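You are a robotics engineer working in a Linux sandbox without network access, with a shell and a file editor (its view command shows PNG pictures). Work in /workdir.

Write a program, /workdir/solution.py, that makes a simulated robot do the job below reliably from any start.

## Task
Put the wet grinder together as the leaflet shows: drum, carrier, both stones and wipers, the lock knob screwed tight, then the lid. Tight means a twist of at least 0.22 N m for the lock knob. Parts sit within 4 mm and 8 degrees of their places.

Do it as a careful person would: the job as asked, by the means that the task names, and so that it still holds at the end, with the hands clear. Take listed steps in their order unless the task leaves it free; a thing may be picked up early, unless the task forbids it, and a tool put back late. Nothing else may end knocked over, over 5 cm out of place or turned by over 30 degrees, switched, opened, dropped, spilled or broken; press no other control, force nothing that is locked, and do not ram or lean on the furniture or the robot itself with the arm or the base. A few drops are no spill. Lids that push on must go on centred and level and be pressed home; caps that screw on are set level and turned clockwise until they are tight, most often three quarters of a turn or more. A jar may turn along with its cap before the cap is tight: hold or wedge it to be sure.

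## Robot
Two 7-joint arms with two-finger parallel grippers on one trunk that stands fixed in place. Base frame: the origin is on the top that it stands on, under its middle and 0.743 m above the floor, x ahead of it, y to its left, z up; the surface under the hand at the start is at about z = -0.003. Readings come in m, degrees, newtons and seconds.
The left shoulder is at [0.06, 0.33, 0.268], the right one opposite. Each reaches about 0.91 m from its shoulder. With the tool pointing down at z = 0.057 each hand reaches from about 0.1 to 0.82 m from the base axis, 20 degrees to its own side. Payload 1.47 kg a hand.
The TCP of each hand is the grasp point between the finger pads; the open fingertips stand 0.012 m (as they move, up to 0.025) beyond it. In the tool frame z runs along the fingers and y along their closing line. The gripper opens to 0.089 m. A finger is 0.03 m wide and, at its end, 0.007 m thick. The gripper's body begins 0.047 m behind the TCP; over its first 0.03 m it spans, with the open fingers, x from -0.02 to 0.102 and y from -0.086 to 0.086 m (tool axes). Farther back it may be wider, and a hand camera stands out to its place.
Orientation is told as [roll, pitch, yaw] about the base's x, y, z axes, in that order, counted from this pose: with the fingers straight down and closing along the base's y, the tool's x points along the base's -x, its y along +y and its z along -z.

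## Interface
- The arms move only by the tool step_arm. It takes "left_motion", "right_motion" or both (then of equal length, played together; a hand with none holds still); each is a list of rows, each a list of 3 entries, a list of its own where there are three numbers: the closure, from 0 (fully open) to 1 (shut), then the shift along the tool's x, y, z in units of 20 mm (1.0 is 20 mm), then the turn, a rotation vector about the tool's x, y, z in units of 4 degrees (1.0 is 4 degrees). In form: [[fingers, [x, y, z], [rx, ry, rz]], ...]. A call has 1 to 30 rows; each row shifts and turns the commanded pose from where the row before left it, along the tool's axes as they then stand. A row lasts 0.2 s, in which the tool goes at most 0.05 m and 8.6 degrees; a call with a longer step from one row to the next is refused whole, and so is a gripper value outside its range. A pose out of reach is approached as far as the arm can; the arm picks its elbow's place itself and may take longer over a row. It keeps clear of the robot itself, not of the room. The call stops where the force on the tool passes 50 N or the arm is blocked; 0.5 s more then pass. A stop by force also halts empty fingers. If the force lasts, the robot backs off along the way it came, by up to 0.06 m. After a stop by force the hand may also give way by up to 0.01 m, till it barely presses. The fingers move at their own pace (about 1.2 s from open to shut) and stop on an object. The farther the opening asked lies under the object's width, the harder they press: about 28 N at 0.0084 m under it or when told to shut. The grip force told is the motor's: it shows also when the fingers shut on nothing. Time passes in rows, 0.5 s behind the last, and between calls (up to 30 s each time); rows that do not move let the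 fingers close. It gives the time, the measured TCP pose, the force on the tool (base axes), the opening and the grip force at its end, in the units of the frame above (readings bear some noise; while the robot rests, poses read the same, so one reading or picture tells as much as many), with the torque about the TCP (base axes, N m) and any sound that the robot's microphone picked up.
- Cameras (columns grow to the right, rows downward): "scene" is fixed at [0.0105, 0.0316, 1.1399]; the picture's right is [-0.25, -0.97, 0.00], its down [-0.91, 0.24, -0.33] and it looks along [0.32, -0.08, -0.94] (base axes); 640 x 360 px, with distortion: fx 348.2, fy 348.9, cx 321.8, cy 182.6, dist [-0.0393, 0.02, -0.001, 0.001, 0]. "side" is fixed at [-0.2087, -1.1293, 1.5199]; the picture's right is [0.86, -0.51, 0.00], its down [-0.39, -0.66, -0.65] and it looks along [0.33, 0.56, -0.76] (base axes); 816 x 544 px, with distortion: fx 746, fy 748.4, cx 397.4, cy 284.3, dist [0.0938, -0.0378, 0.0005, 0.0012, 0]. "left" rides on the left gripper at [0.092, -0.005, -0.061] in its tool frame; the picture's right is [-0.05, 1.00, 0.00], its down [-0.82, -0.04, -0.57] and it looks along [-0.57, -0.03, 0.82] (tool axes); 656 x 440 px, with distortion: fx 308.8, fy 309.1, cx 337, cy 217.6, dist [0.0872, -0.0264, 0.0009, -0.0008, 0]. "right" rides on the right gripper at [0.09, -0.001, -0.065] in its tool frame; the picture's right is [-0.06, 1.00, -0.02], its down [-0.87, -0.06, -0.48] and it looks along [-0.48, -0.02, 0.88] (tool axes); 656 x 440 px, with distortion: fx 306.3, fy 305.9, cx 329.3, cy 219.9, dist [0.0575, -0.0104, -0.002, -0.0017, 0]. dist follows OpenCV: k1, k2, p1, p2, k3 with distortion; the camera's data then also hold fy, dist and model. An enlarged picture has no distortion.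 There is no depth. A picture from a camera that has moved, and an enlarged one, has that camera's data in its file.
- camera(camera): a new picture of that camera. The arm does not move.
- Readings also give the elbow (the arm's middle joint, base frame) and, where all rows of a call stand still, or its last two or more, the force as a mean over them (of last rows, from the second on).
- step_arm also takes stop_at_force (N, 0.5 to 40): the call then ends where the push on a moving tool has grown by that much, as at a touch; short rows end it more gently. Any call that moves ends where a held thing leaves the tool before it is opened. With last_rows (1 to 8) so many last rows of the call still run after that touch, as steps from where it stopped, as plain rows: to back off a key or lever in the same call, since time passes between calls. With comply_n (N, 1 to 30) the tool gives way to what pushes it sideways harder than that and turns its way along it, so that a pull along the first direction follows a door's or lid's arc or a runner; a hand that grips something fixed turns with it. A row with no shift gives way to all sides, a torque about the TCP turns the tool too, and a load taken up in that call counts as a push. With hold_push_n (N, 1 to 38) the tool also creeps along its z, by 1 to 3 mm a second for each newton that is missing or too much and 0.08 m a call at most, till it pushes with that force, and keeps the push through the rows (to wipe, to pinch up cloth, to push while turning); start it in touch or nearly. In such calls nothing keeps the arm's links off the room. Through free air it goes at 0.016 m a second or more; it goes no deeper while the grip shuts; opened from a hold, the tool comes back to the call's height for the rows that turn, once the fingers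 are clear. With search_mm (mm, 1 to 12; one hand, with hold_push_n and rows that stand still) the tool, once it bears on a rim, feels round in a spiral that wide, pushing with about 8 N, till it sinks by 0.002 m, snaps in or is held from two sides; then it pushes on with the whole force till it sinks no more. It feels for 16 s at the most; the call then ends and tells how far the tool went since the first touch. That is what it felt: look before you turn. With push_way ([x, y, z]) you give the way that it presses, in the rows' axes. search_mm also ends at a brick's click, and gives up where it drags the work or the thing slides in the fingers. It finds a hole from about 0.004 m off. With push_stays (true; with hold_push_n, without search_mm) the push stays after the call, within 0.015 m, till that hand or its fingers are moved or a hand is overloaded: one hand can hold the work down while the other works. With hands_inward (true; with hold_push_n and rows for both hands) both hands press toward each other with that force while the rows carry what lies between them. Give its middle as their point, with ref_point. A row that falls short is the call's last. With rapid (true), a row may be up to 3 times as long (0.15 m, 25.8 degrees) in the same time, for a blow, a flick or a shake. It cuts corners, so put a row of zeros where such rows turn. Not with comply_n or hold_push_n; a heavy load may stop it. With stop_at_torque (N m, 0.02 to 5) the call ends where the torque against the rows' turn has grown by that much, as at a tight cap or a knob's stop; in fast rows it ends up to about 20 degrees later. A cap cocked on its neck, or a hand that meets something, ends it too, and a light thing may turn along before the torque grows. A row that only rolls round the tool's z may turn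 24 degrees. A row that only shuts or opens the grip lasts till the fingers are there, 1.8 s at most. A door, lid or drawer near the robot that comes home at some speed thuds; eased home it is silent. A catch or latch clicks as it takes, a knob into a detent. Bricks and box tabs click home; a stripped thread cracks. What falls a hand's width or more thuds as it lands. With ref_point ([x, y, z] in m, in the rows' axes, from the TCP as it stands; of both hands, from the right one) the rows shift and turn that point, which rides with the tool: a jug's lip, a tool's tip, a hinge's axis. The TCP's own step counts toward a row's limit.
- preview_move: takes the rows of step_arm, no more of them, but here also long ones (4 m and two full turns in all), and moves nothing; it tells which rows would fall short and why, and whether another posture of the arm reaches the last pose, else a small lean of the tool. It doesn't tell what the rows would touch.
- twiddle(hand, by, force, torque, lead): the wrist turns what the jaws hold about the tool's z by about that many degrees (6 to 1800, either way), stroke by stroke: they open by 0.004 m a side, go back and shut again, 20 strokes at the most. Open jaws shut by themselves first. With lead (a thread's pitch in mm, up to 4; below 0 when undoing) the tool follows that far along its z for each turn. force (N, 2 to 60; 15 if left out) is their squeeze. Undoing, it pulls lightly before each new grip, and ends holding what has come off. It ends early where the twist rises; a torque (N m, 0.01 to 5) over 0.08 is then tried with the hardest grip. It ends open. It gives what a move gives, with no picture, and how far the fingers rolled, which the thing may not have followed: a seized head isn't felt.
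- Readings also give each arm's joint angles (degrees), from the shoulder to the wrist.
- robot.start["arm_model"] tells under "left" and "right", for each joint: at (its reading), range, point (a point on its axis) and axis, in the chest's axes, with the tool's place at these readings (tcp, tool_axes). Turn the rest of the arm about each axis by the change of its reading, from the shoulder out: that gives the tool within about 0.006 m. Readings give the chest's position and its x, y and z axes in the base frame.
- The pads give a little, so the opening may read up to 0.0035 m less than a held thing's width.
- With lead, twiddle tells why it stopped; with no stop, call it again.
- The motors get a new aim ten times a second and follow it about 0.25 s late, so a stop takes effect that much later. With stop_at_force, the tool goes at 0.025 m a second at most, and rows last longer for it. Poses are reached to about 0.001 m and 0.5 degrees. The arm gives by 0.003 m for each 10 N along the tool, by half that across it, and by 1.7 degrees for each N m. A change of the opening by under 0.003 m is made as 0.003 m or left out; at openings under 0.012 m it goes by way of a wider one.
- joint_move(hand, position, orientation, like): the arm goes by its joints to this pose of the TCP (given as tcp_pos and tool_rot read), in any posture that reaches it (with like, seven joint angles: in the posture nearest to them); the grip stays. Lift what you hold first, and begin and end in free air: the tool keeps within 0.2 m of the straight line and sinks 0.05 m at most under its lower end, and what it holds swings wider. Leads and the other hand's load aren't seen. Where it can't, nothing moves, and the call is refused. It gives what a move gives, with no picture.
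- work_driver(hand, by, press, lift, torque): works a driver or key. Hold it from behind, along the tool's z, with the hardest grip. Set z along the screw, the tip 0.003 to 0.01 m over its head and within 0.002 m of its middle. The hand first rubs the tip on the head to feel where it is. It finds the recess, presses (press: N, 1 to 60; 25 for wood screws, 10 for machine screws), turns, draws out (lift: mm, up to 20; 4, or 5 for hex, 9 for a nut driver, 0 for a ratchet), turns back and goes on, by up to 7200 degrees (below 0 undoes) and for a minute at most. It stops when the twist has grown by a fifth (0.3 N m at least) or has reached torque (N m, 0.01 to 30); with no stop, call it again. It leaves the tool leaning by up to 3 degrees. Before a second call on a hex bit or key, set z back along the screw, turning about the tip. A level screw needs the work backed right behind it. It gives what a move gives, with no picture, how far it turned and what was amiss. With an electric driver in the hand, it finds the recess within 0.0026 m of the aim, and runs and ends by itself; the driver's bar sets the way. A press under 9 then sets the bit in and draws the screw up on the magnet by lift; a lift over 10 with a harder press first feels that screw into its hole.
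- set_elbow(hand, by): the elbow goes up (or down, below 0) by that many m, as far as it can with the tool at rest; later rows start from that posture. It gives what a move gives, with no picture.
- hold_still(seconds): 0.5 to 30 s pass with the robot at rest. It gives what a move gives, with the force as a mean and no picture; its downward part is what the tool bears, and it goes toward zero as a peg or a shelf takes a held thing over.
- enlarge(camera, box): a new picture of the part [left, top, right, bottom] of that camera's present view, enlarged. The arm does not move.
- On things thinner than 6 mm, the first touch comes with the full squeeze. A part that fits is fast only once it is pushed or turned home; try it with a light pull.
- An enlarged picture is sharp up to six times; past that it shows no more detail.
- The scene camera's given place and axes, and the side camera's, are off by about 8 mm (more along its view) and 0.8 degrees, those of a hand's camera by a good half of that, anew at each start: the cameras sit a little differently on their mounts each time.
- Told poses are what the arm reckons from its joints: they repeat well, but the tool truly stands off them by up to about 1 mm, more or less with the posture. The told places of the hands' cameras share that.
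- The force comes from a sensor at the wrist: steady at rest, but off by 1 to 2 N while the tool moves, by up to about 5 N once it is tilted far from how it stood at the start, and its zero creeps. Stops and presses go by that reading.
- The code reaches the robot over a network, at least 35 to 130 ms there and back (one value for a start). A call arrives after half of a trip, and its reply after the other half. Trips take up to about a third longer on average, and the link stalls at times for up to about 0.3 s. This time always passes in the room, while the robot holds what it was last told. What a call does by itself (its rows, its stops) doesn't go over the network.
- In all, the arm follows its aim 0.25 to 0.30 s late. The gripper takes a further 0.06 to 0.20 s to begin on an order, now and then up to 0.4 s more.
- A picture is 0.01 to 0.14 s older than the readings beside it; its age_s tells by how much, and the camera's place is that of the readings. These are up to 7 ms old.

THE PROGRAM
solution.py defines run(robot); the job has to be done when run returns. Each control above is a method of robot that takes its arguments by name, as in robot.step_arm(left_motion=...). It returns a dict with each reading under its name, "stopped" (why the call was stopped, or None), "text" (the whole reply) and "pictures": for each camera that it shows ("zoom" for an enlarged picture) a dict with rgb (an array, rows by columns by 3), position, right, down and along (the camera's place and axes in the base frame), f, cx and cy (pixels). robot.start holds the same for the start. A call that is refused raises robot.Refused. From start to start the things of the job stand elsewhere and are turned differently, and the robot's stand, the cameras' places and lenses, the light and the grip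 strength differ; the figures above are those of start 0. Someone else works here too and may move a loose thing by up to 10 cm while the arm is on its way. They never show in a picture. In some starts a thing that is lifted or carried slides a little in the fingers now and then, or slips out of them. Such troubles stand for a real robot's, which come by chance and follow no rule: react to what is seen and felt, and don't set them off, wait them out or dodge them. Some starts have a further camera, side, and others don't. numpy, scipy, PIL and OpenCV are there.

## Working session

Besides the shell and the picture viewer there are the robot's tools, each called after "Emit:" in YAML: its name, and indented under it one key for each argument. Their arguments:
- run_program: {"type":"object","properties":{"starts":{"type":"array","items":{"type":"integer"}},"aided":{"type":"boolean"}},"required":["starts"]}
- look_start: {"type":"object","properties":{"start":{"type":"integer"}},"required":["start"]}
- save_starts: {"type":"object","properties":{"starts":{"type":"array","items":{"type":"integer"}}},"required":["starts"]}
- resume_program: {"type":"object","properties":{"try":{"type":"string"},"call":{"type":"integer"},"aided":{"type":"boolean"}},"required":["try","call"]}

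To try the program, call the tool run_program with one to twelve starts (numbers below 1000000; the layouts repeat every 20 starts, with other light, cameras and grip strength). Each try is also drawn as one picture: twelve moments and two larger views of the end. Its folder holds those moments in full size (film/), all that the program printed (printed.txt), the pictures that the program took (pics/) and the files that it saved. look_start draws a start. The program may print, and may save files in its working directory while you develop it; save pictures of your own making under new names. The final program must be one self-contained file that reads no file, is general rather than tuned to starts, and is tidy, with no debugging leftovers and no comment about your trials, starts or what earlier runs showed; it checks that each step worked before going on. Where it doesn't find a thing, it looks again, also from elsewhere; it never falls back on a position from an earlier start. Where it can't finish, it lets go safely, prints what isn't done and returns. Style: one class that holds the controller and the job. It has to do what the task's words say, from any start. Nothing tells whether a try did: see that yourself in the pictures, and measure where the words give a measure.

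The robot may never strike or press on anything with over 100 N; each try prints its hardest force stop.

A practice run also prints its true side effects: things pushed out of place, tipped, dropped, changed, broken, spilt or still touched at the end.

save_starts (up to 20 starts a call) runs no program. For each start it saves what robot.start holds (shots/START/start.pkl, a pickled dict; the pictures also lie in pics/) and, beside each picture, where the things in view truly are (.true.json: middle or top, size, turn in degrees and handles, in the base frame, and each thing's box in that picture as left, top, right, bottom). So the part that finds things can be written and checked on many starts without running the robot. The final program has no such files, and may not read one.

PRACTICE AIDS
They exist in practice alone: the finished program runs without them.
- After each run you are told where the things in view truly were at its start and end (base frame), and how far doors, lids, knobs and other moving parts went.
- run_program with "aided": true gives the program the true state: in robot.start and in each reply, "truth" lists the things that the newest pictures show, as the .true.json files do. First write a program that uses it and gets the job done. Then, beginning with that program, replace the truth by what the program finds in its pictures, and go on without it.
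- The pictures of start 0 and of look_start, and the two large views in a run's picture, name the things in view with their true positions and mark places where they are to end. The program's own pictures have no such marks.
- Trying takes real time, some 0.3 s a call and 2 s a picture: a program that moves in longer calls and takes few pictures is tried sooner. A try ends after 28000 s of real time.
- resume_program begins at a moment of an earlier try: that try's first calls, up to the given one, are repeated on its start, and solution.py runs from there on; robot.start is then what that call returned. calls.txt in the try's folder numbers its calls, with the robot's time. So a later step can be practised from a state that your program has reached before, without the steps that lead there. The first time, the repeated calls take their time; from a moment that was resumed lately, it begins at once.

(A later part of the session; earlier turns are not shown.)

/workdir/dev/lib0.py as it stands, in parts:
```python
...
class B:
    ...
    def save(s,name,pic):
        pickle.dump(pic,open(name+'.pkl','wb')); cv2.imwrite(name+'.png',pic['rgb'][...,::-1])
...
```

Emit:
run_program:
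  starts: [700,701,702,703,704,705,706,707,708,709]

```text
start 700: the program ran to its end; ended at 1294 s after 554 calls; force stops 1, the hardest at 50 N; side effects: none; picture: runs/060_start700/film.png
truly, at the start (base frame, m): wet grinder base middle [0.37, -0.07, 0.086], turned -80.0 degrees; grinder drum middle [0.46, 0.227, 0.05], turned -60.0 degrees; roller carrier middle [0.287, -0.352, 0.037], turned -77.0 degrees; roller stone middle [0.297, 0.224, 0.031], turned -173.0 degrees; roller stone middle [0.305, 0.142, 0.031], turned -168.0 degrees; batter wiper middle [0.283, 0.325, 0.05], turned 93.0 degrees; batter wiper middle [0.275, 0.287, 0.05], turned 102.0 degrees; grinder lid middle [0.531, -0.314, 0.02], turned -95.0 degrees; lock knob middle [0.345, -0.455, 0.008], turned -54.0 degrees; roller holder middle [0.286, 0.233, 0.015], turned -78.0 degrees
truly, at the end (base frame, m): wet grinder base middle [0.371, -0.067, 0.086], turned -80.0 degrees; grinder drum middle [0.314, -0.077, 0.122], turned -173.0 degrees; roller carrier middle [0.316, -0.077, 0.123], turned -81.0 degrees; roller stone middle [0.323, -0.119, 0.103], turned 100.0 degrees; roller stone middle [0.31, -0.03, 0.103], turned 99.0 degrees; batter wiper middle [0.373, -0.068, 0.127], turned 101.0 degrees; batter wiper middle [0.259, -0.085, 0.124], turned 99.0 degrees; grinder lid middle [0.531, -0.314, 0.02], turned -95.0 degrees; lock knob middle [0.314, -0.05, 0.137], turned 119.0 degrees
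Trying again: the fingers missed the carrier
Trying again: the knob did not go home
Trying again: the knob could not be taken where it lay
Trying again: the knob could not be taken where it lay
Trying again: the knob could not be taken where it lay
Trying again: the knob could not be taken where it lay
Trying again: the knob could not be taken where it lay
Trying again: the knob could not be taken where it lay
Trying again: the knob could not be taken where it lay
Trying again: the knob could not be taken where it lay
Trying again: the knob could not be taken where it lay
Trying again: the knob could not be taken where it lay
Not fitted: knob, lid

start 701: the program ran to its end; ended at 973 s after 386 calls; force stops 0; side effects: none; picture: runs/060_start701/film.png
truly, at the start (base frame, m): wet grinder base middle [0.439, 0.082, 0.088], turned -91.0 degrees; grinder drum middle [0.487, 0.317, 0.048], turned -107.0 degrees; roller carrier middle [0.279, -0.202, 0.034], turned -85.0 degrees; roller stone middle [0.209, 0.309, 0.027], turned 178.0 degrees; roller stone middle [0.207, 0.219, 0.027], turned 178.0 degrees; batter wiper middle [0.213, 0.434, 0.048], turned -92.0 degrees; batter wiper middle [0.212, 0.381, 0.048], turned 88.0 degrees; grinder lid middle [0.484, -0.262, 0.015], turned -104.0 degrees; lock knob middle [0.261, -0.321, 0.002], turned -104.0 degrees; roller holder middle [0.21, 0.321, 0.01], turned -92.0 degrees
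truly, at the end (base frame, m): wet grinder base middle [0.439, 0.082, 0.088], turned -91.0 degrees; grinder drum middle [0.377, 0.083, 0.127], turned -138.0 degrees; roller carrier middle [0.377, 0.083, 0.128], turned -90.0 degrees; roller stone middle [0.376, 0.13, 0.107], turned 90.0 degrees; roller stone middle [0.377, 0.034, 0.106], turned 90.0 degrees; batter wiper middle [0.313, 0.082, 0.131], turned -89.0 degrees; batter wiper middle [0.441, 0.083, 0.131], turned 90.0 degrees; grinder lid middle [0.378, 0.084, 0.204], turned -104.0 degrees; lock knob middle [0.377, 0.083, 0.184], turned 172.0 degrees; roller holder middle [0.21, 0.321, 0.01], turned -92.0 degrees
Trying again: the drum is no longer where it was
The grinder is assembled.

start 702: the program ran to its end; ended at 994 s after 416 calls; force stops 0; side effects: none; picture: runs/060_start702/film.png
truly, at the start (base frame, m): wet grinder base middle [0.356, 0.013, 0.086], turned -74.0 degrees; grinder drum middle [0.468, 0.276, 0.049], turned -53.0 degrees; roller carrier middle [0.26, -0.244, 0.035], turned -76.0 degrees; roller stone middle [0.261, 0.285, 0.029], turned 10.0 degrees; roller stone middle [0.28, 0.202, 0.029], turned -168.0 degrees; batter wiper middle [0.227, 0.418, 0.048], turned 89.0 degrees; batter wiper middle [0.246, 0.353, 0.048], turned -76.0 degrees; grinder lid middle [0.508, -0.357, 0.017], turned -95.0 degrees; lock knob middle [0.252, -0.39, 0.004], turned -87.0 degrees; roller holder middle [0.259, 0.296, 0.012], turned -78.0 degrees
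truly, at the end (base frame, m): wet grinder base middle [0.355, 0.012, 0.086], turned -74.0 degrees; grinder drum middle [0.299, -0.003, 0.124], turned -38.0 degrees; roller carrier middle [0.298, -0.004, 0.125], turned -72.0 degrees; roller stone middle [0.282, 0.043, 0.104], turned -73.0 degrees; roller stone middle [0.311, -0.046, 0.104], turned 107.0 degrees; batter wiper middle [0.356, 0.014, 0.128], turned 107.0 degrees; batter wiper middle [0.239, -0.022, 0.128], turned -72.0 degrees; grinder lid middle [0.299, -0.003, 0.198], turned -80.0 degrees; lock knob middle [0.298, -0.004, 0.179], turned -121.0 degrees
Trying again: the drum is no longer where it was
The grinder is assembled.

start 703: the program ran to its end; ended at 1370 s after 556 calls; force stops 0; side effects: none; picture: runs/060_start703/film.png
truly, at the start (base frame, m): wet grinder base middle [0.42, 0.089, 0.091], turned -98.0 degrees; grinder drum middle [0.532, 0.357, 0.052], turned -111.0 degrees; roller carrier middle [0.204, -0.152, 0.038], turned -84.0 degrees; roller stone middle [0.341, 0.409, 0.032], turned 169.0 degrees; roller stone middle [0.324, 0.323, 0.032], turned 169.0 degrees; batter wiper middle [0.349, 0.514, 0.052], turned 88.0 degrees; batter wiper middle [0.355, 0.479, 0.052], turned 79.0 degrees; grinder lid middle [0.444, -0.285, 0.02], turned -103.0 degrees; lock knob middle [0.219, -0.295, 0.007], turned -102.0 degrees; roller holder middle [0.343, 0.421, 0.015], turned -101.0 degrees; wet grinder leaflet middle [0.668, -0.283, 0.132], turned -99.0 degrees
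truly, at the end (base frame, m): wet grinder base middle [0.42, 0.089, 0.091], turned -98.0 degrees; grinder drum middle [0.36, 0.098, 0.13], turned -121.0 degrees; roller carrier middle [0.359, 0.098, 0.131], turned -97.0 degrees; roller stone middle [0.365, 0.145, 0.11], turned 82.0 degrees; roller stone middle [0.353, 0.051, 0.11], turned 82.0 degrees; batter wiper middle [0.422, 0.091, 0.134], turned 83.0 degrees; batter wiper middle [0.297, 0.106, 0.134], turned 83.0 degrees; grinder lid middle [0.36, 0.099, 0.205], turned -80.0 degrees; lock knob middle [0.359, 0.098, 0.186], turned 118.0 degrees; roller holder middle [0.343, 0.421, 0.015], turned -101.0 degrees
Trying again: stopped in row 10 (left hand): the held thing left the tool; the commanded pose is now the measured one
Trying again: the fingers missed the carrier
Trying again: the knob slipped out of the fingers
The grinder is assembled.

start 704: the program ran to its end; ended at 1868 s after 759 calls; force stops 0; side effects: none; picture: runs/060_start704/film.png
truly, at the start (base frame, m): wet grinder base middle [0.394, 0.071, 0.09], turned -113.0 degrees; grinder drum middle [0.549, 0.268, 0.05], turned -81.0 degrees; roller carrier middle [0.198, -0.15, 0.035], turned -86.0 degrees; roller stone middle [0.379, 0.358, 0.028], turned 145.0 degrees; roller stone middle [0.327, 0.284, 0.028], turned 145.0 degrees; batter wiper middle [0.453, 0.463, 0.049], turned 55.0 degrees; batter wiper middle [0.419, 0.438, 0.049], turned 58.0 degrees; grinder lid middle [0.403, -0.244, 0.016], turned -101.0 degrees; lock knob middle [0.218, -0.292, 0.003], turned -112.0 degrees; roller holder middle [0.386, 0.369, 0.011], turned -125.0 degrees; wet grinder leaflet middle [0.648, -0.344, 0.115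], turned -102.0 degrees
truly, at the end (base frame, m): wet grinder base middle [0.394, 0.071, 0.09], turned -113.0 degrees; grinder drum middle [0.335, 0.095, 0.13], turned -71.0 degrees; roller carrier middle [0.335, 0.095, 0.131], turned 67.0 degrees; roller stone middle [0.355, 0.14, 0.109], turned 67.0 degrees; roller stone middle [0.317, 0.05, 0.109], turned 67.0 degrees; batter wiper middle [0.394, 0.07, 0.134], turned 67.0 degrees; batter wiper middle [0.275, 0.12, 0.134], turned -113.0 degrees; grinder lid middle [0.335, 0.096, 0.208], turned -38.0 degrees; lock knob middle [0.335, 0.096, 0.188], turned -147.0 degrees; roller holder middle [0.386, 0.369, 0.011], turned -125.0 degrees
Trying again: stopped in row 13 (left hand): the held thing left the tool; the commanded pose is now the measured one
Trying again: stopped in row 14 (left hand): the held thing left the tool; the commanded pose is now the measured one
Trying again: the knob cannot be fitted as it is held
Trying again: stopped in row 16 (left hand): the held thing left the tool; the commanded pose is now the measured one
Trying again: stopped in row 4 (right hand): the held thing left the tool; the commanded pose is now the measured one
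The grinder is assembled.

start 705: the program ran to its end; ended at 1365 s after 535 calls; force stops 0; side effects: none; picture: runs/060_start705/film.png
truly, at the start (base frame, m): wet grinder base middle [0.442, 0.048, 0.088], turned -65.0 degrees; grinder drum middle [0.387, 0.36, 0.05], turned -61.0 degrees; roller carrier middle [0.322, -0.233, 0.037], turned -65.0 degrees; roller stone middle [0.204, 0.249, 0.031], turned -168.0 degrees; roller stone middle [0.228, 0.168, 0.031], turned -172.0 degrees; batter wiper middle [0.18, 0.365, 0.05], turned 102.0 degrees; batter wiper middle [0.184, 0.333, 0.05], turned 89.0 degrees; grinder lid middle [0.522, -0.202, 0.019], turned -86.0 degrees; lock knob middle [0.411, -0.334, 0.007], turned -72.0 degrees; roller holder middle [0.202, 0.26, 0.015], turned -78.0 degrees
truly, at the end (base frame, m): wet grinder base middle [0.442, 0.048, 0.088], turned -65.0 degrees; grinder drum middle [0.388, 0.023, 0.125], turned -37.0 degrees; roller carrier middle [0.388, 0.023, 0.126], turned -65.0 degrees; roller stone middle [0.369, 0.064, 0.106], turned 115.0 degrees; roller stone middle [0.407, -0.02, 0.106], turned 115.0 degrees; batter wiper middle [0.484, 0.069, 0.152], turned -66.0 degrees; batter wiper middle [0.334, -0.002, 0.129], turned -64.0 degrees; grinder lid middle [0.522, -0.202, 0.019], turned -86.0 degrees; lock knob middle [0.411, -0.334, 0.007], turned -72.0 degrees
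Trying again: the wiper did not go home
Trying again: the wiper could not be taken where it lay
Trying again: the wiper could not be taken where it lay
Trying again: the wiper could not be taken where it lay
Trying again: the wiper could not be taken where it lay
Trying again: the wiper could not be taken where it lay
Trying again: the wiper could not be taken where it lay
Trying again: the wiper could not be taken where it lay
Trying again: the wiper could not be taken where it lay
Trying again: the wiper could not be taken where it lay
Trying again: the wiper could not be taken where it lay
Trying again: the wiper could not be taken where it lay
Not fitted: wiper, knob, lid

start 706: the program ran to its end; ended at 890 s after 340 calls; force stops 0; side effects: none; picture: runs/060_start706/film.png
truly, at the start (base frame, m): wet grinder base middle [0.405, 0.02, 0.084], turned -99.0 degrees; grinder drum middle [0.515, 0.226, 0.048], turned -100.0 degrees; roller carrier middle [0.253, -0.214, 0.035], turned -98.0 degrees; roller stone middle [0.303, 0.275, 0.028], turned 171.0 degrees; roller stone middle [0.29, 0.194, 0.028], turned 171.0 degrees; batter wiper middle [0.321, 0.391, 0.047], turned 81.0 degrees; batter wiper middle [0.313, 0.342, 0.047], turned 81.0 degrees; grinder lid middle [0.359, -0.442, 0.017], turned -99.0 degrees; lock knob middle [0.185, -0.34, 0.005], turned -85.0 degrees; roller holder middle [0.305, 0.287, 0.012], turned -99.0 degrees
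truly, at the end (base frame, m): wet grinder base middle [0.405, 0.02, 0.084], turned -99.0 degrees; grinder drum middle [0.348, 0.028, 0.121], turned -108.0 degrees; roller carrier middle [0.348, 0.029, 0.122], turned -98.0 degrees; roller stone middle [0.355, 0.072, 0.102], turned 82.0 degrees; roller stone middle [0.342, -0.014, 0.102], turned 82.0 degrees; batter wiper middle [0.406, 0.021, 0.124], turned 82.0 degrees; batter wiper middle [0.289, 0.037, 0.124], turned 83.0 degrees; grinder lid middle [0.348, 0.029, 0.192], turned -17.0 degrees; lock knob middle [0.347, 0.029, 0.174], turned -50.0 degrees
The grinder is assembled.

start 707: the program ran to its end; ended at 1431 s after 531 calls; force stops 0; side effects: none; picture: runs/060_start707/film.png
truly, at the start (base frame, m): wet grinder base middle [0.424, -0.251, 0.093], turned -92.0 degrees; grinder drum middle [0.425, 0.011, 0.052], turned -101.0 degrees; roller carrier middle [0.39, -0.489, 0.038], turned -61.0 degrees; roller stone middle [0.178, 0.037, 0.031], turned -169.0 degrees; roller stone middle [0.195, -0.053, 0.032], turned -172.0 degrees; batter wiper middle [0.141, 0.14, 0.052], turned 103.0 degrees; batter wiper middle [0.164, 0.11, 0.052], turned -82.0 degrees; grinder lid middle [0.582, -0.545, 0.019], turned -82.0 degrees; lock knob middle [0.386, -0.665, 0.005], turned -73.0 degrees; roller holder middle [0.176, 0.049, 0.013], turned -79.0 degrees
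truly, at the end (base frame, m): wet grinder base middle [0.424, -0.251, 0.093], turned -92.0 degrees; grinder drum middle [0.36, -0.25, 0.133], turned -71.0 degrees; roller carrier middle [0.361, -0.25, 0.134], turned -92.0 degrees; roller stone middle [0.359, -0.299, 0.112], turned -91.0 degrees; roller stone middle [0.363, -0.201, 0.112], turned -91.0 degrees; batter wiper middle [0.426, -0.252, 0.137], turned -91.0 degrees; batter wiper middle [0.295, -0.247, 0.137], turned -92.0 degrees; grinder lid middle [0.36, -0.25, 0.211], turned 95.0 degrees; lock knob middle [0.361, -0.249, 0.192], turned -40.0 degrees
Trying again: stopped in row 5 (right hand): the held thing left the tool; the commanded pose is now the measured one
The grinder is assembled.

start 708: the program ran to its end; ended at 928 s after 368 calls; force stops 0; side effects: none; picture: runs/060_start708/film.png
truly, at the start (base frame, m): wet grinder base middle [0.497, -0.218, 0.088], turned -72.0 degrees; grinder drum middle [0.492, 0.061, 0.049], turned -74.0 degrees; roller carrier middle [0.374, -0.542, 0.035], turned -74.0 degrees; roller stone middle [0.21, 0.031, 0.028], turned -166.0 degrees; roller stone middle [0.231, -0.055, 0.028], turned -166.0 degrees; batter wiper middle [0.161, 0.162, 0.048], turned 100.0 degrees; batter wiper middle [0.167, 0.112, 0.048], turned 120.0 degrees; grinder lid middle [0.588, -0.538, 0.016], turned -66.0 degrees; lock knob middle [0.461, -0.655, 0.003], turned -55.0 degrees; roller holder middle [0.207, 0.043, 0.011], turned -76.0 degrees
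truly, at the end (base frame, m): wet grinder base middle [0.497, -0.218, 0.088], turned -72.0 degrees; grinder drum middle [0.438, -0.238, 0.128], turned -53.0 degrees; roller carrier middle [0.438, -0.237, 0.129], turned -71.0 degrees; roller stone middle [0.423, -0.192, 0.107], turned -71.0 degrees; roller stone middle [0.453, -0.283, 0.107], turned 109.0 degrees; batter wiper middle [0.377, -0.257, 0.132], turned -71.0 degrees; batter wiper middle [0.498, -0.216, 0.132], turned 109.0 degrees; grinder lid middle [0.438, -0.237, 0.205], turned -109.0 degrees; lock knob middle [0.438, -0.237, 0.185], turned 162.0 degrees
Trying again: stopped in row 6 (right hand): the held thing left the tool; the commanded pose is now the measured one
Trying again: the lid slipped out of the fingers
The grinder is assembled.

start 709: the program ran to its end; ended at 1869 s after 689 calls; force stops 0; side effects: none; picture: runs/060_start709/film.png
truly, at the start (base frame, m): wet grinder base middle [0.363, 0.052, 0.092], turned -115.0 degrees; grinder drum middle [0.55, 0.273, 0.051], turned -93.0 degrees; roller carrier middle [0.223, -0.172, 0.037], turned -104.0 degrees; roller stone middle [0.317, 0.364, 0.03], turned -174.0 degrees; roller stone middle [0.327, 0.273, 0.03], turned -174.0 degrees; batter wiper middle [0.289, 0.507, 0.051], turned 99.0 degrees; batter wiper middle [0.289, 0.459, 0.051], turned 94.0 degrees; grinder lid middle [0.402, -0.285, 0.017], turned -105.0 degrees; lock knob middle [0.207, -0.327, 0.004], turned -73.0 degrees; roller holder middle [0.315, 0.377, 0.012], turned -84.0 degrees
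truly, at the end (base frame, m): wet grinder base middle [0.363, 0.052, 0.092], turned -115.0 degrees; grinder drum middle [0.306, 0.078, 0.133], turned -115.0 degrees; roller carrier middle [0.305, 0.079, 0.134], turned -115.0 degrees; roller stone middle [0.284, 0.034, 0.111], turned 65.0 degrees; roller stone middle [0.327, 0.124, 0.111], turned 65.0 degrees; batter wiper middle [0.246, 0.107, 0.136], turned 65.0 degrees; batter wiper middle [0.365, 0.05, 0.136], turned 65.0 degrees; grinder lid middle [0.305, 0.079, 0.211], turned -70.0 degrees; lock knob middle [0.305, 0.079, 0.192], turned -74.0 degrees; roller holder middle [0.315, 0.377, 0.012], turned -84.0 degrees
Trying again: stopped in row 22 (left hand): the held thing left the tool; the commanded pose is now the measured one
Trying again: stopped in row 11 (left hand): the held thing left the tool; the commanded pose is now the measured one
Trying again: the fingers missed the knob
Trying again: the fingers missed the knob
Trying again: the fingers missed the knob
Trying again: the lid is no longer where it was
The grinder is assembled.
```

```bash
cd /workdir; cat > dev/cl.sh <<'EOF'
#!/bin/sh
# usage: cl.sh RUN FROM TO : compact calls with durations
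sed -n "$2,$3p" /workdir/runs/$1/calls.txt | awk '{if(p) printf "%s:%s%.1f ", $1,substr($4,1,1),$2-p; p=$2} END{print ""}'
EOF
chmod +x dev/cl.sh; cat > dev/zm.py <<'EOF'
# usage: zm.py RUN FROM TO : montage of the enlarge pictures taken in these calls -> dev/m.png
import sys,glob
from PIL import Image,ImageDraw
R='/workdir/runs/'+sys.argv[1]; a,b=int(sys.argv[2]),int(sys.argv[3])
calls=[int(l.split()[0]) for l in open(R+'/calls.txt') if 'enlarge' in l]
fs=sorted(glob.glob(R+'/pics/*_zoom.png'),key=lambda f:int(f.split('/')[-1].split('_')[0]))
L=[(c,f) for c,f in zip(calls[-len(fs):],fs) if a<=c<=b]; print(len(calls),len(fs),[c for c,_ in L])
n=3; M=Image.new('RGB',(400*n,268*((len(L)+n-1)//n)))
for k,(c,f) in enumerate(L):
    i=Image.open(f).convert('RGB').point(lambda v:255*(v/255)**.7).rotate(180).resize((400,268)); ImageDraw.Draw(i).text((4,4),str(c),fill=(255,255,0)); M.paste(i,(400*(k%n),268*(k//n)))
M.save('/workdir/dev/m.png')
EOF
grep -n twiddle runs/060_start700/calls.txt | tr '\n' ' '; echo; dev/cl.sh 060_start700 115 290; echo; dev/cl.sh 060_start705 215 330
```

```text
405:405 930.5 s twiddle 
116:s5.6 117:e0.1 118:s1.3 119:s4.2 120:s1.2 121:s1.5 122:s1.2 123:s1.6 124:s1.4 125:s1.2 126:s2.1 127:s1.4 128:s1.2 129:s2.2 130:s1.4 131:s1.0 132:e0.1 133:s4.6 134:e0.1 135:p1.3 136:s5.4 137:e0.1 138:s3.1 139:s6.6 140:s6.6 141:s0.6 142:s1.2 143:s2.7 144:s1.4 145:s1.6 146:e0.1 147:s7.6 148:s1.8 149:p0.1 150:p0.1 151:s1.6 152:s3.8 153:e0.1 154:s1.4 155:s4.0 156:s1.6 157:s1.0 158:s1.6 159:s2.7 160:s3.8 161:p0.1 162:s4.2 163:e0.1 164:p0.1 165:s6.6 166:s2.7 167:e0.0 168:p0.6 169:s5.8 170:e0.1 171:p0.1 172:s6.6 173:s1.2 174:e0.1 175:p0.5 176:s6.4 177:e0.1 178:p0.1 179:s6.6 180:e0.1 181:p0.5 182:s6.7 183:s2.4 184:e0.1 185:p0.0 186:s6.7 187:s1.8 188:e0.1 189:s5.8 190:p0.1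 191:s3.0 192:s1.6 193:e0.2 194:p0.1 195:s6.2 196:e0.1 197:p0.3 198:s6.6 199:s1.2 200:e0.1 201:p0.1 202:s5.2 203:e0.1 204:p0.4 205:s3.8 206:e0.0 207:p0.1 208:s6.7 209:s1.0 210:e0.1 211:s26.6 212:p0.0 213:s4.2 214:e0.1 215:p0.2 216:s4.2 217:e0.0 218:s6.7 219:s1.2 220:p0.1 221:s4.4 222:e0.1 223:p0.1 224:s4.4 225:e0.1 226:p0.4 227:s6.7 228:e0.1 229:p0.1 230:s6.6 231:s1.6 232:e0.1 233:p4.8 234:p0.1 235:s1.7 236:s6.6 237:s1.2 238:e0.1 239:s1.3 240:s4.3 241:s1.4 242:s1.0 243:e0.1 244:s2.7 245:p0.2 246:s5.6 247:e0.1 248:s1.3 249:s6.7 250:s4.4 251:s4.8 252:e0.1 253:s1.4 254:s6.6 255:s4.4 256:s18.6 257:s1.7 258:s2.6 259:s1.6 260:s1.7 261:e0.1 262:s8.4 263:p0.1 264:p0.3 265:s1.2 266:s5.6 267:e0.1 268:s1.3 269:s4.2 270:s2.0 271:s1.0 272:e0.1 273:s2.7 274:p0.3 275:s6.2 276:e0.1 277:e0.1 278:s1.4 279:s6.7 280:s4.6 281:s1.6 282:s2.7 283:s1.7 284:s3.5 285:s1.8 286:s1.6 287:s2.1 288:e0.1 289:p2.8 290:p0.2 

216:p0.3 217:s1.3 218:s5.3 219:e0.1 220:s1.4 221:s4.1 222:s2.0 223:s1.1 224:e0.1 225:s2.8 226:p0.3 227:s5.7 228:e0.2 229:e0.2 230:s1.4 231:s6.7 232:s5.1 233:s1.7 234:s2.7 235:s1.6 236:s3.6 237:s1.6 238:s1.7 239:s2.1 240:e0.1 241:p2.4 242:p0.1 243:s2.0 244:s4.8 245:e0.2 246:s1.3 247:s4.3 248:s1.5 249:s1.1 250:e0.1 251:s2.9 252:p0.2 253:s6.7 254:s2.7 255:e0.2 256:e0.2 257:s1.4 258:s6.4 259:s1.3 260:s2.9 261:s1.7 262:s1.7 263:e0.1 264:p1.6 265:p0.2 266:s1.9 267:s6.7 268:s2.2 269:e0.2 270:s1.3 271:s4.3 272:s1.5 273:s1.1 274:e0.1 275:s3.0 276:p0.1 277:s6.9 278:s3.1 279:e0.1 280:e0.2 281:s1.4 282:s6.1 283:s1.3 284:s2.6 285:s1.8 286:s1.9 287:e0.1 288:s6.8 289:s0.9 290:p0.2 291:s3.7 292:e0.1 293:p0.1 294:s6.3 295:e0.2 296:p0.4 297:s4.7 298:e0.2 299:p0.1 300:s6.8 301:s1.2 302:e0.2 303:s6.2 304:p0.1 305:s6.7 306:s0.9 307:e0.1 308:p0.2 309:s6.5 310:e0.1 311:s20.9 312:p0.1 313:s5.5 314:e0.1 315:p0.1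 316:s6.7 317:s1.1 318:e0.2 319:p0.4 320:s6.5 321:e0.1 322:p0.2 323:s6.3 324:e0.1 325:s6.1 326:p0.2 327:s6.7 328:s0.9 329:e0.1 330:p0.1 
```

```bash
cd /workdir; python dev/zm.py 060_start705 269 295; cp dev/m.png dev/m2.png; dev/cl.sh 060_start700 290 412; python dev/zm.py 060_start700 370 412
```

```text
135 135 [269, 274, 279, 280, 287, 292, 295]
291:s1.4 292:s5.8 293:e0.1 294:s1.3 295:s4.2 296:s2.0 297:s1.1 298:e0.1 299:s2.6 300:p0.2 301:s6.0 302:e0.1 303:e0.1 304:s1.4 305:s6.6 306:s4.9 307:s1.0 308:s2.8 309:s1.6 310:s3.5 311:s1.6 312:s1.6 313:s2.0 314:e0.1 315:p1.0 316:p0.1 317:s1.9 318:s5.8 319:e0.2 320:s1.2 321:s4.2 322:s1.4 323:s1.0 324:e0.1 325:s2.7 326:p0.1 327:s6.0 328:e0.2 329:e0.2 330:s1.3 331:s6.6 332:s5.4 333:s1.2 334:s2.8 335:s1.6 336:s1.9 337:e0.0 338:p1.2 339:p0.1 340:s1.8 341:s5.9 342:e0.0 343:s1.3 344:s1.2 345:s4.0 346:s1.4 347:s1.0 348:e0.1 349:s2.7 350:p0.1 351:s6.4 352:e0.1 353:e0.2 354:s1.3 355:s6.6 356:s5.2 357:s1.3 358:s2.6 359:s1.6 360:s1.6 361:e0.1 362:s14.1 363:s1.8 364:p0.2 365:p0.1 366:s1.6 367:s4.6 368:e0.1 369:s1.3 370:s4.0 371:s1.4 372:s1.0 373:e0.1 374:s2.7 375:p0.3 376:s4.4 377:s4.0 378:s1.2 379:s2.6 380:p0.1 381:s3.1 382:s1.8 383:e0.1 384:p0.1 385:s6.4 386:e0.1 387:p7.4 388:p0.1 389:s1.4 390:s6.6 391:s1.6 392:e0.1 393:s1.3 394:s4.2 395:s1.4 396:s1.0 397:e0.1 398:s2.7 399:p0.1 400:s6.5 401:e0.0 402:e0.2 403:s1.3 404:s4.5 405:t22.0 406:s1.6 407:s2.8 408:s1.4 409:s1.4 410:e0.1 411:p0.2 412:s4.2 
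138 138 [373, 383, 386, 392, 397, 401, 402, 410]
```

View /workdir/dev/m2.png

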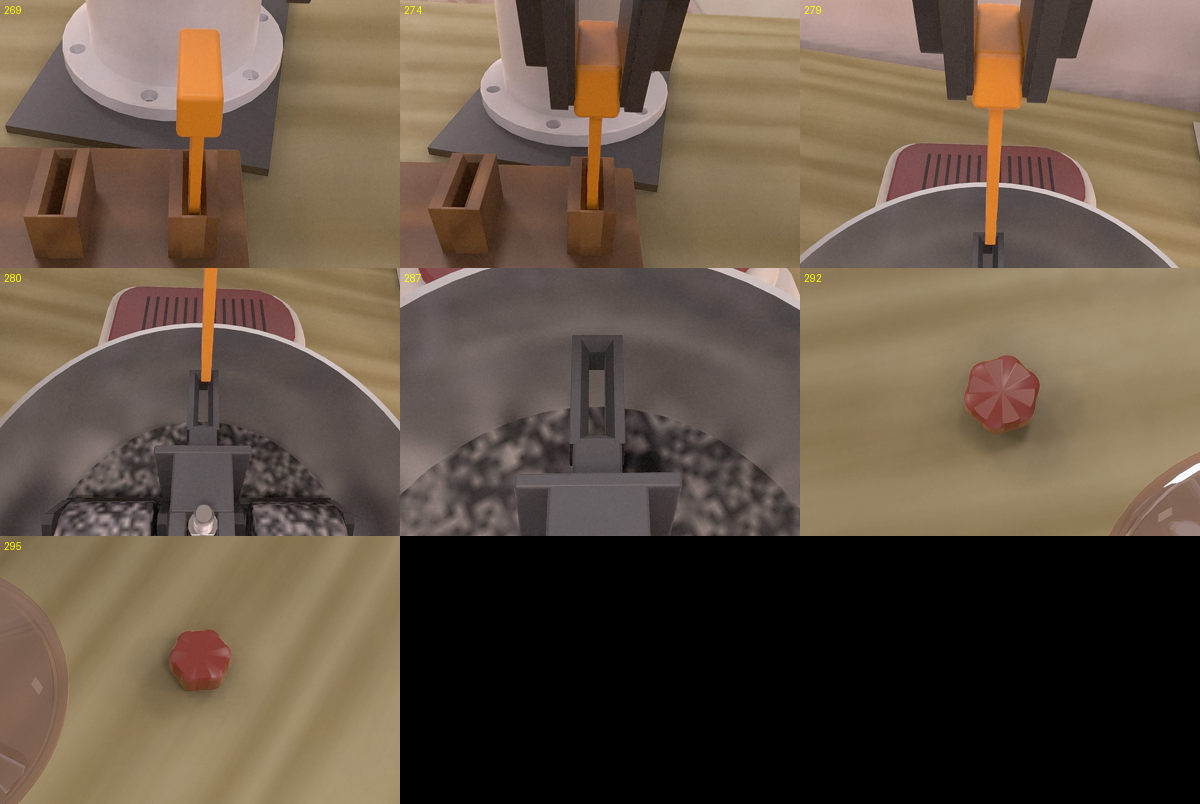

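View /workdir/dev/m.png

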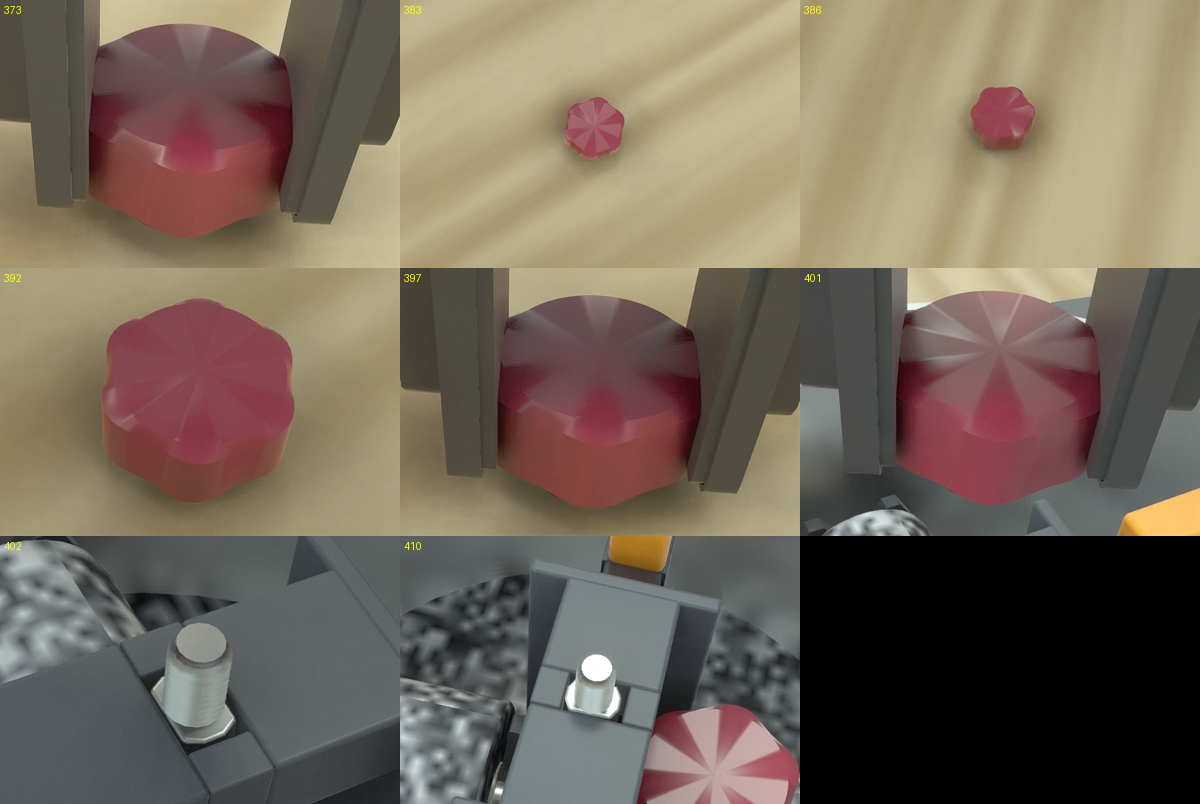

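```bash
cd /workdir; cat > solution.py <<'EOF'
def run(robot):
    s = robot.start
    print({k: v for k, v in s.items() if any(w in k for w in ("tcp", "rot", "contact", "gap", "stopped", "moment"))})
EOF
```

```text
(no output)
```

Emit:
resume_program:
  try: "060_start705"
  call: 282

```text
start 705: the program ran to its end; ended at 608 s after 0 calls; force stops 0; side effects: wg wiper1 is still touched; picture: runs/061_start705/film.png
truly, at the start (base frame, m): wet grinder base middle [0.442, 0.048, 0.088], turned -65.0 degrees; grinder drum middle [0.387, 0.36, 0.05], turned -61.0 degrees; roller carrier middle [0.322, -0.233, 0.037], turned -65.0 degrees; roller stone middle [0.204, 0.249, 0.031], turned -168.0 degrees; roller stone middle [0.228, 0.168, 0.031], turned -172.0 degrees; batter wiper middle [0.18, 0.365, 0.05], turned 102.0 degrees; batter wiper middle [0.184, 0.333, 0.05], turned 89.0 degrees; grinder lid middle [0.522, -0.202, 0.019], turned -86.0 degrees; lock knob middle [0.411, -0.334, 0.007], turned -72.0 degrees; roller holder middle [0.202, 0.26, 0.015], turned -78.0 degrees
truly, at the end (base frame, m): wet grinder base middle [0.442, 0.048, 0.088], turned -65.0 degrees; grinder drum middle [0.388, 0.023, 0.125], turned -37.0 degrees; roller carrier middle [0.386, 0.023, 0.127], turned -65.0 degrees; roller stone middle [0.367, 0.063, 0.106], turned 115.0 degrees; roller stone middle [0.405, -0.021, 0.106], turned 115.0 degrees; batter wiper middle [0.439, 0.047, 0.194], turned -66.0 degrees; batter wiper middle [0.332, -0.003, 0.133], turned -64.0 degrees; grinder lid middle [0.522, -0.202, 0.019], turned -86.0 degrees; lock knob middle [0.411, -0.334, 0.007], turned -72.0 degrees; roller holder middle [0.201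, 0.26, 0.015], turned -78.0 degrees
{'stopped': "stopped in row 27 (left hand): the force on the tool changed by as much as was asked; the commanded pose now lies on the row's line, as far along as the tool got", 'left_tcp_pos': [0.4347, 0.0446, 0.2496], 'left_tool_rot': [0.7, -14.1, 24.2], 'left_contact_force': [-1.4, -1.3, 0.7], 'left_moment': [0.19, -0.18, 0.03], 'left_finger_gap': 0.0136, 'right_tcp_pos': [0.2262, -0.5287, 0.4], 'right_tool_rot': [0.1, -0.2, -170.0], 'right_contact_force': [0.4, 0.1, -0.4], 'right_moment': [0.0, 0.07, -0.03], 'right_finger_gap': 0.0883, 'stopped in row 27 (left hand)': "the force on the tool changed by as much as was asked; the commanded pose now lies on the row's line, as far along as the tool got"}
```

Emit:
resume_program:
  try: "060_start700"
  call: 404

```text
start 700: the program ran to its end; ended at 909 s after 0 calls; force stops 1, the hardest at 50 N; side effects: wg knob is still touched; picture: runs/062_start700/film.png
truly, at the start (base frame, m): wet grinder base middle [0.37, -0.07, 0.086], turned -80.0 degrees; grinder drum middle [0.46, 0.227, 0.05], turned -60.0 degrees; roller carrier middle [0.287, -0.352, 0.037], turned -77.0 degrees; roller stone middle [0.297, 0.224, 0.031], turned -173.0 degrees; roller stone middle [0.305, 0.142, 0.031], turned -168.0 degrees; batter wiper middle [0.283, 0.325, 0.05], turned 93.0 degrees; batter wiper middle [0.275, 0.287, 0.05], turned 102.0 degrees; grinder lid middle [0.531, -0.314, 0.02], turned -95.0 degrees; lock knob middle [0.345, -0.455, 0.008], turned -54.0 degrees; roller holder middle [0.286, 0.233, 0.015], turned -78.0 degrees
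truly, at the end (base frame, m): wet grinder base middle [0.371, -0.068, 0.086], turned -80.0 degrees; grinder drum middle [0.314, -0.077, 0.122], turned -173.0 degrees; roller carrier middle [0.316, -0.077, 0.123], turned -81.0 degrees; roller stone middle [0.323, -0.119, 0.103], turned 100.0 degrees; roller stone middle [0.31, -0.03, 0.103], turned 99.0 degrees; batter wiper middle [0.373, -0.068, 0.127], turned 101.0 degrees; batter wiper middle [0.259, -0.086, 0.124], turned 99.0 degrees; grinder lid middle [0.531, -0.314, 0.02], turned -95.0 degrees; lock knob middle [0.315, -0.077, 0.184], turned 70.0 degrees; roller holder middle [0.286, 0.233, 0.015], turned -78.0 degrees
{'stopped': "stopped in row 19 (right hand): the force on the tool changed by as much as was asked; the commanded pose now lies on the row's line, as far along as the tool got", 'left_tcp_pos': [0.2265, 0.5292, 0.4001], 'left_tool_rot': [0.0, -0.1, 170.1], 'left_contact_force': [-0.1, -0.8, 0.6], 'left_moment': [0.12, -0.01, -0.02], 'left_finger_gap': 0.0887, 'right_tcp_pos': [0.3157, -0.0775, 0.2061], 'right_tool_rot': [-0.2, 0.2, -110.0], 'right_contact_force': [-1.2, 0.0, -0.1], 'right_moment': [-0.17, 0.07, 0.01], 'right_finger_gap': 0.0296, 'stopped in row 19 (right hand)': "the force on the tool changed by as much as was asked; the commanded pose now lies on the row's line, as far along as the tool got"}
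```

```bash
cd /workdir; cp dev/final_v4.py solution.py
```

```text
(no output)
```

```bash
cd /workdir; ls; ls runs | tail -5; cmp solution.py dev/final_v4.py && echo same
```

```text
dev
pics
runs
shots
solution.py
start0
060_start707
060_start708
060_start709
061_start705
062_start700
same
```

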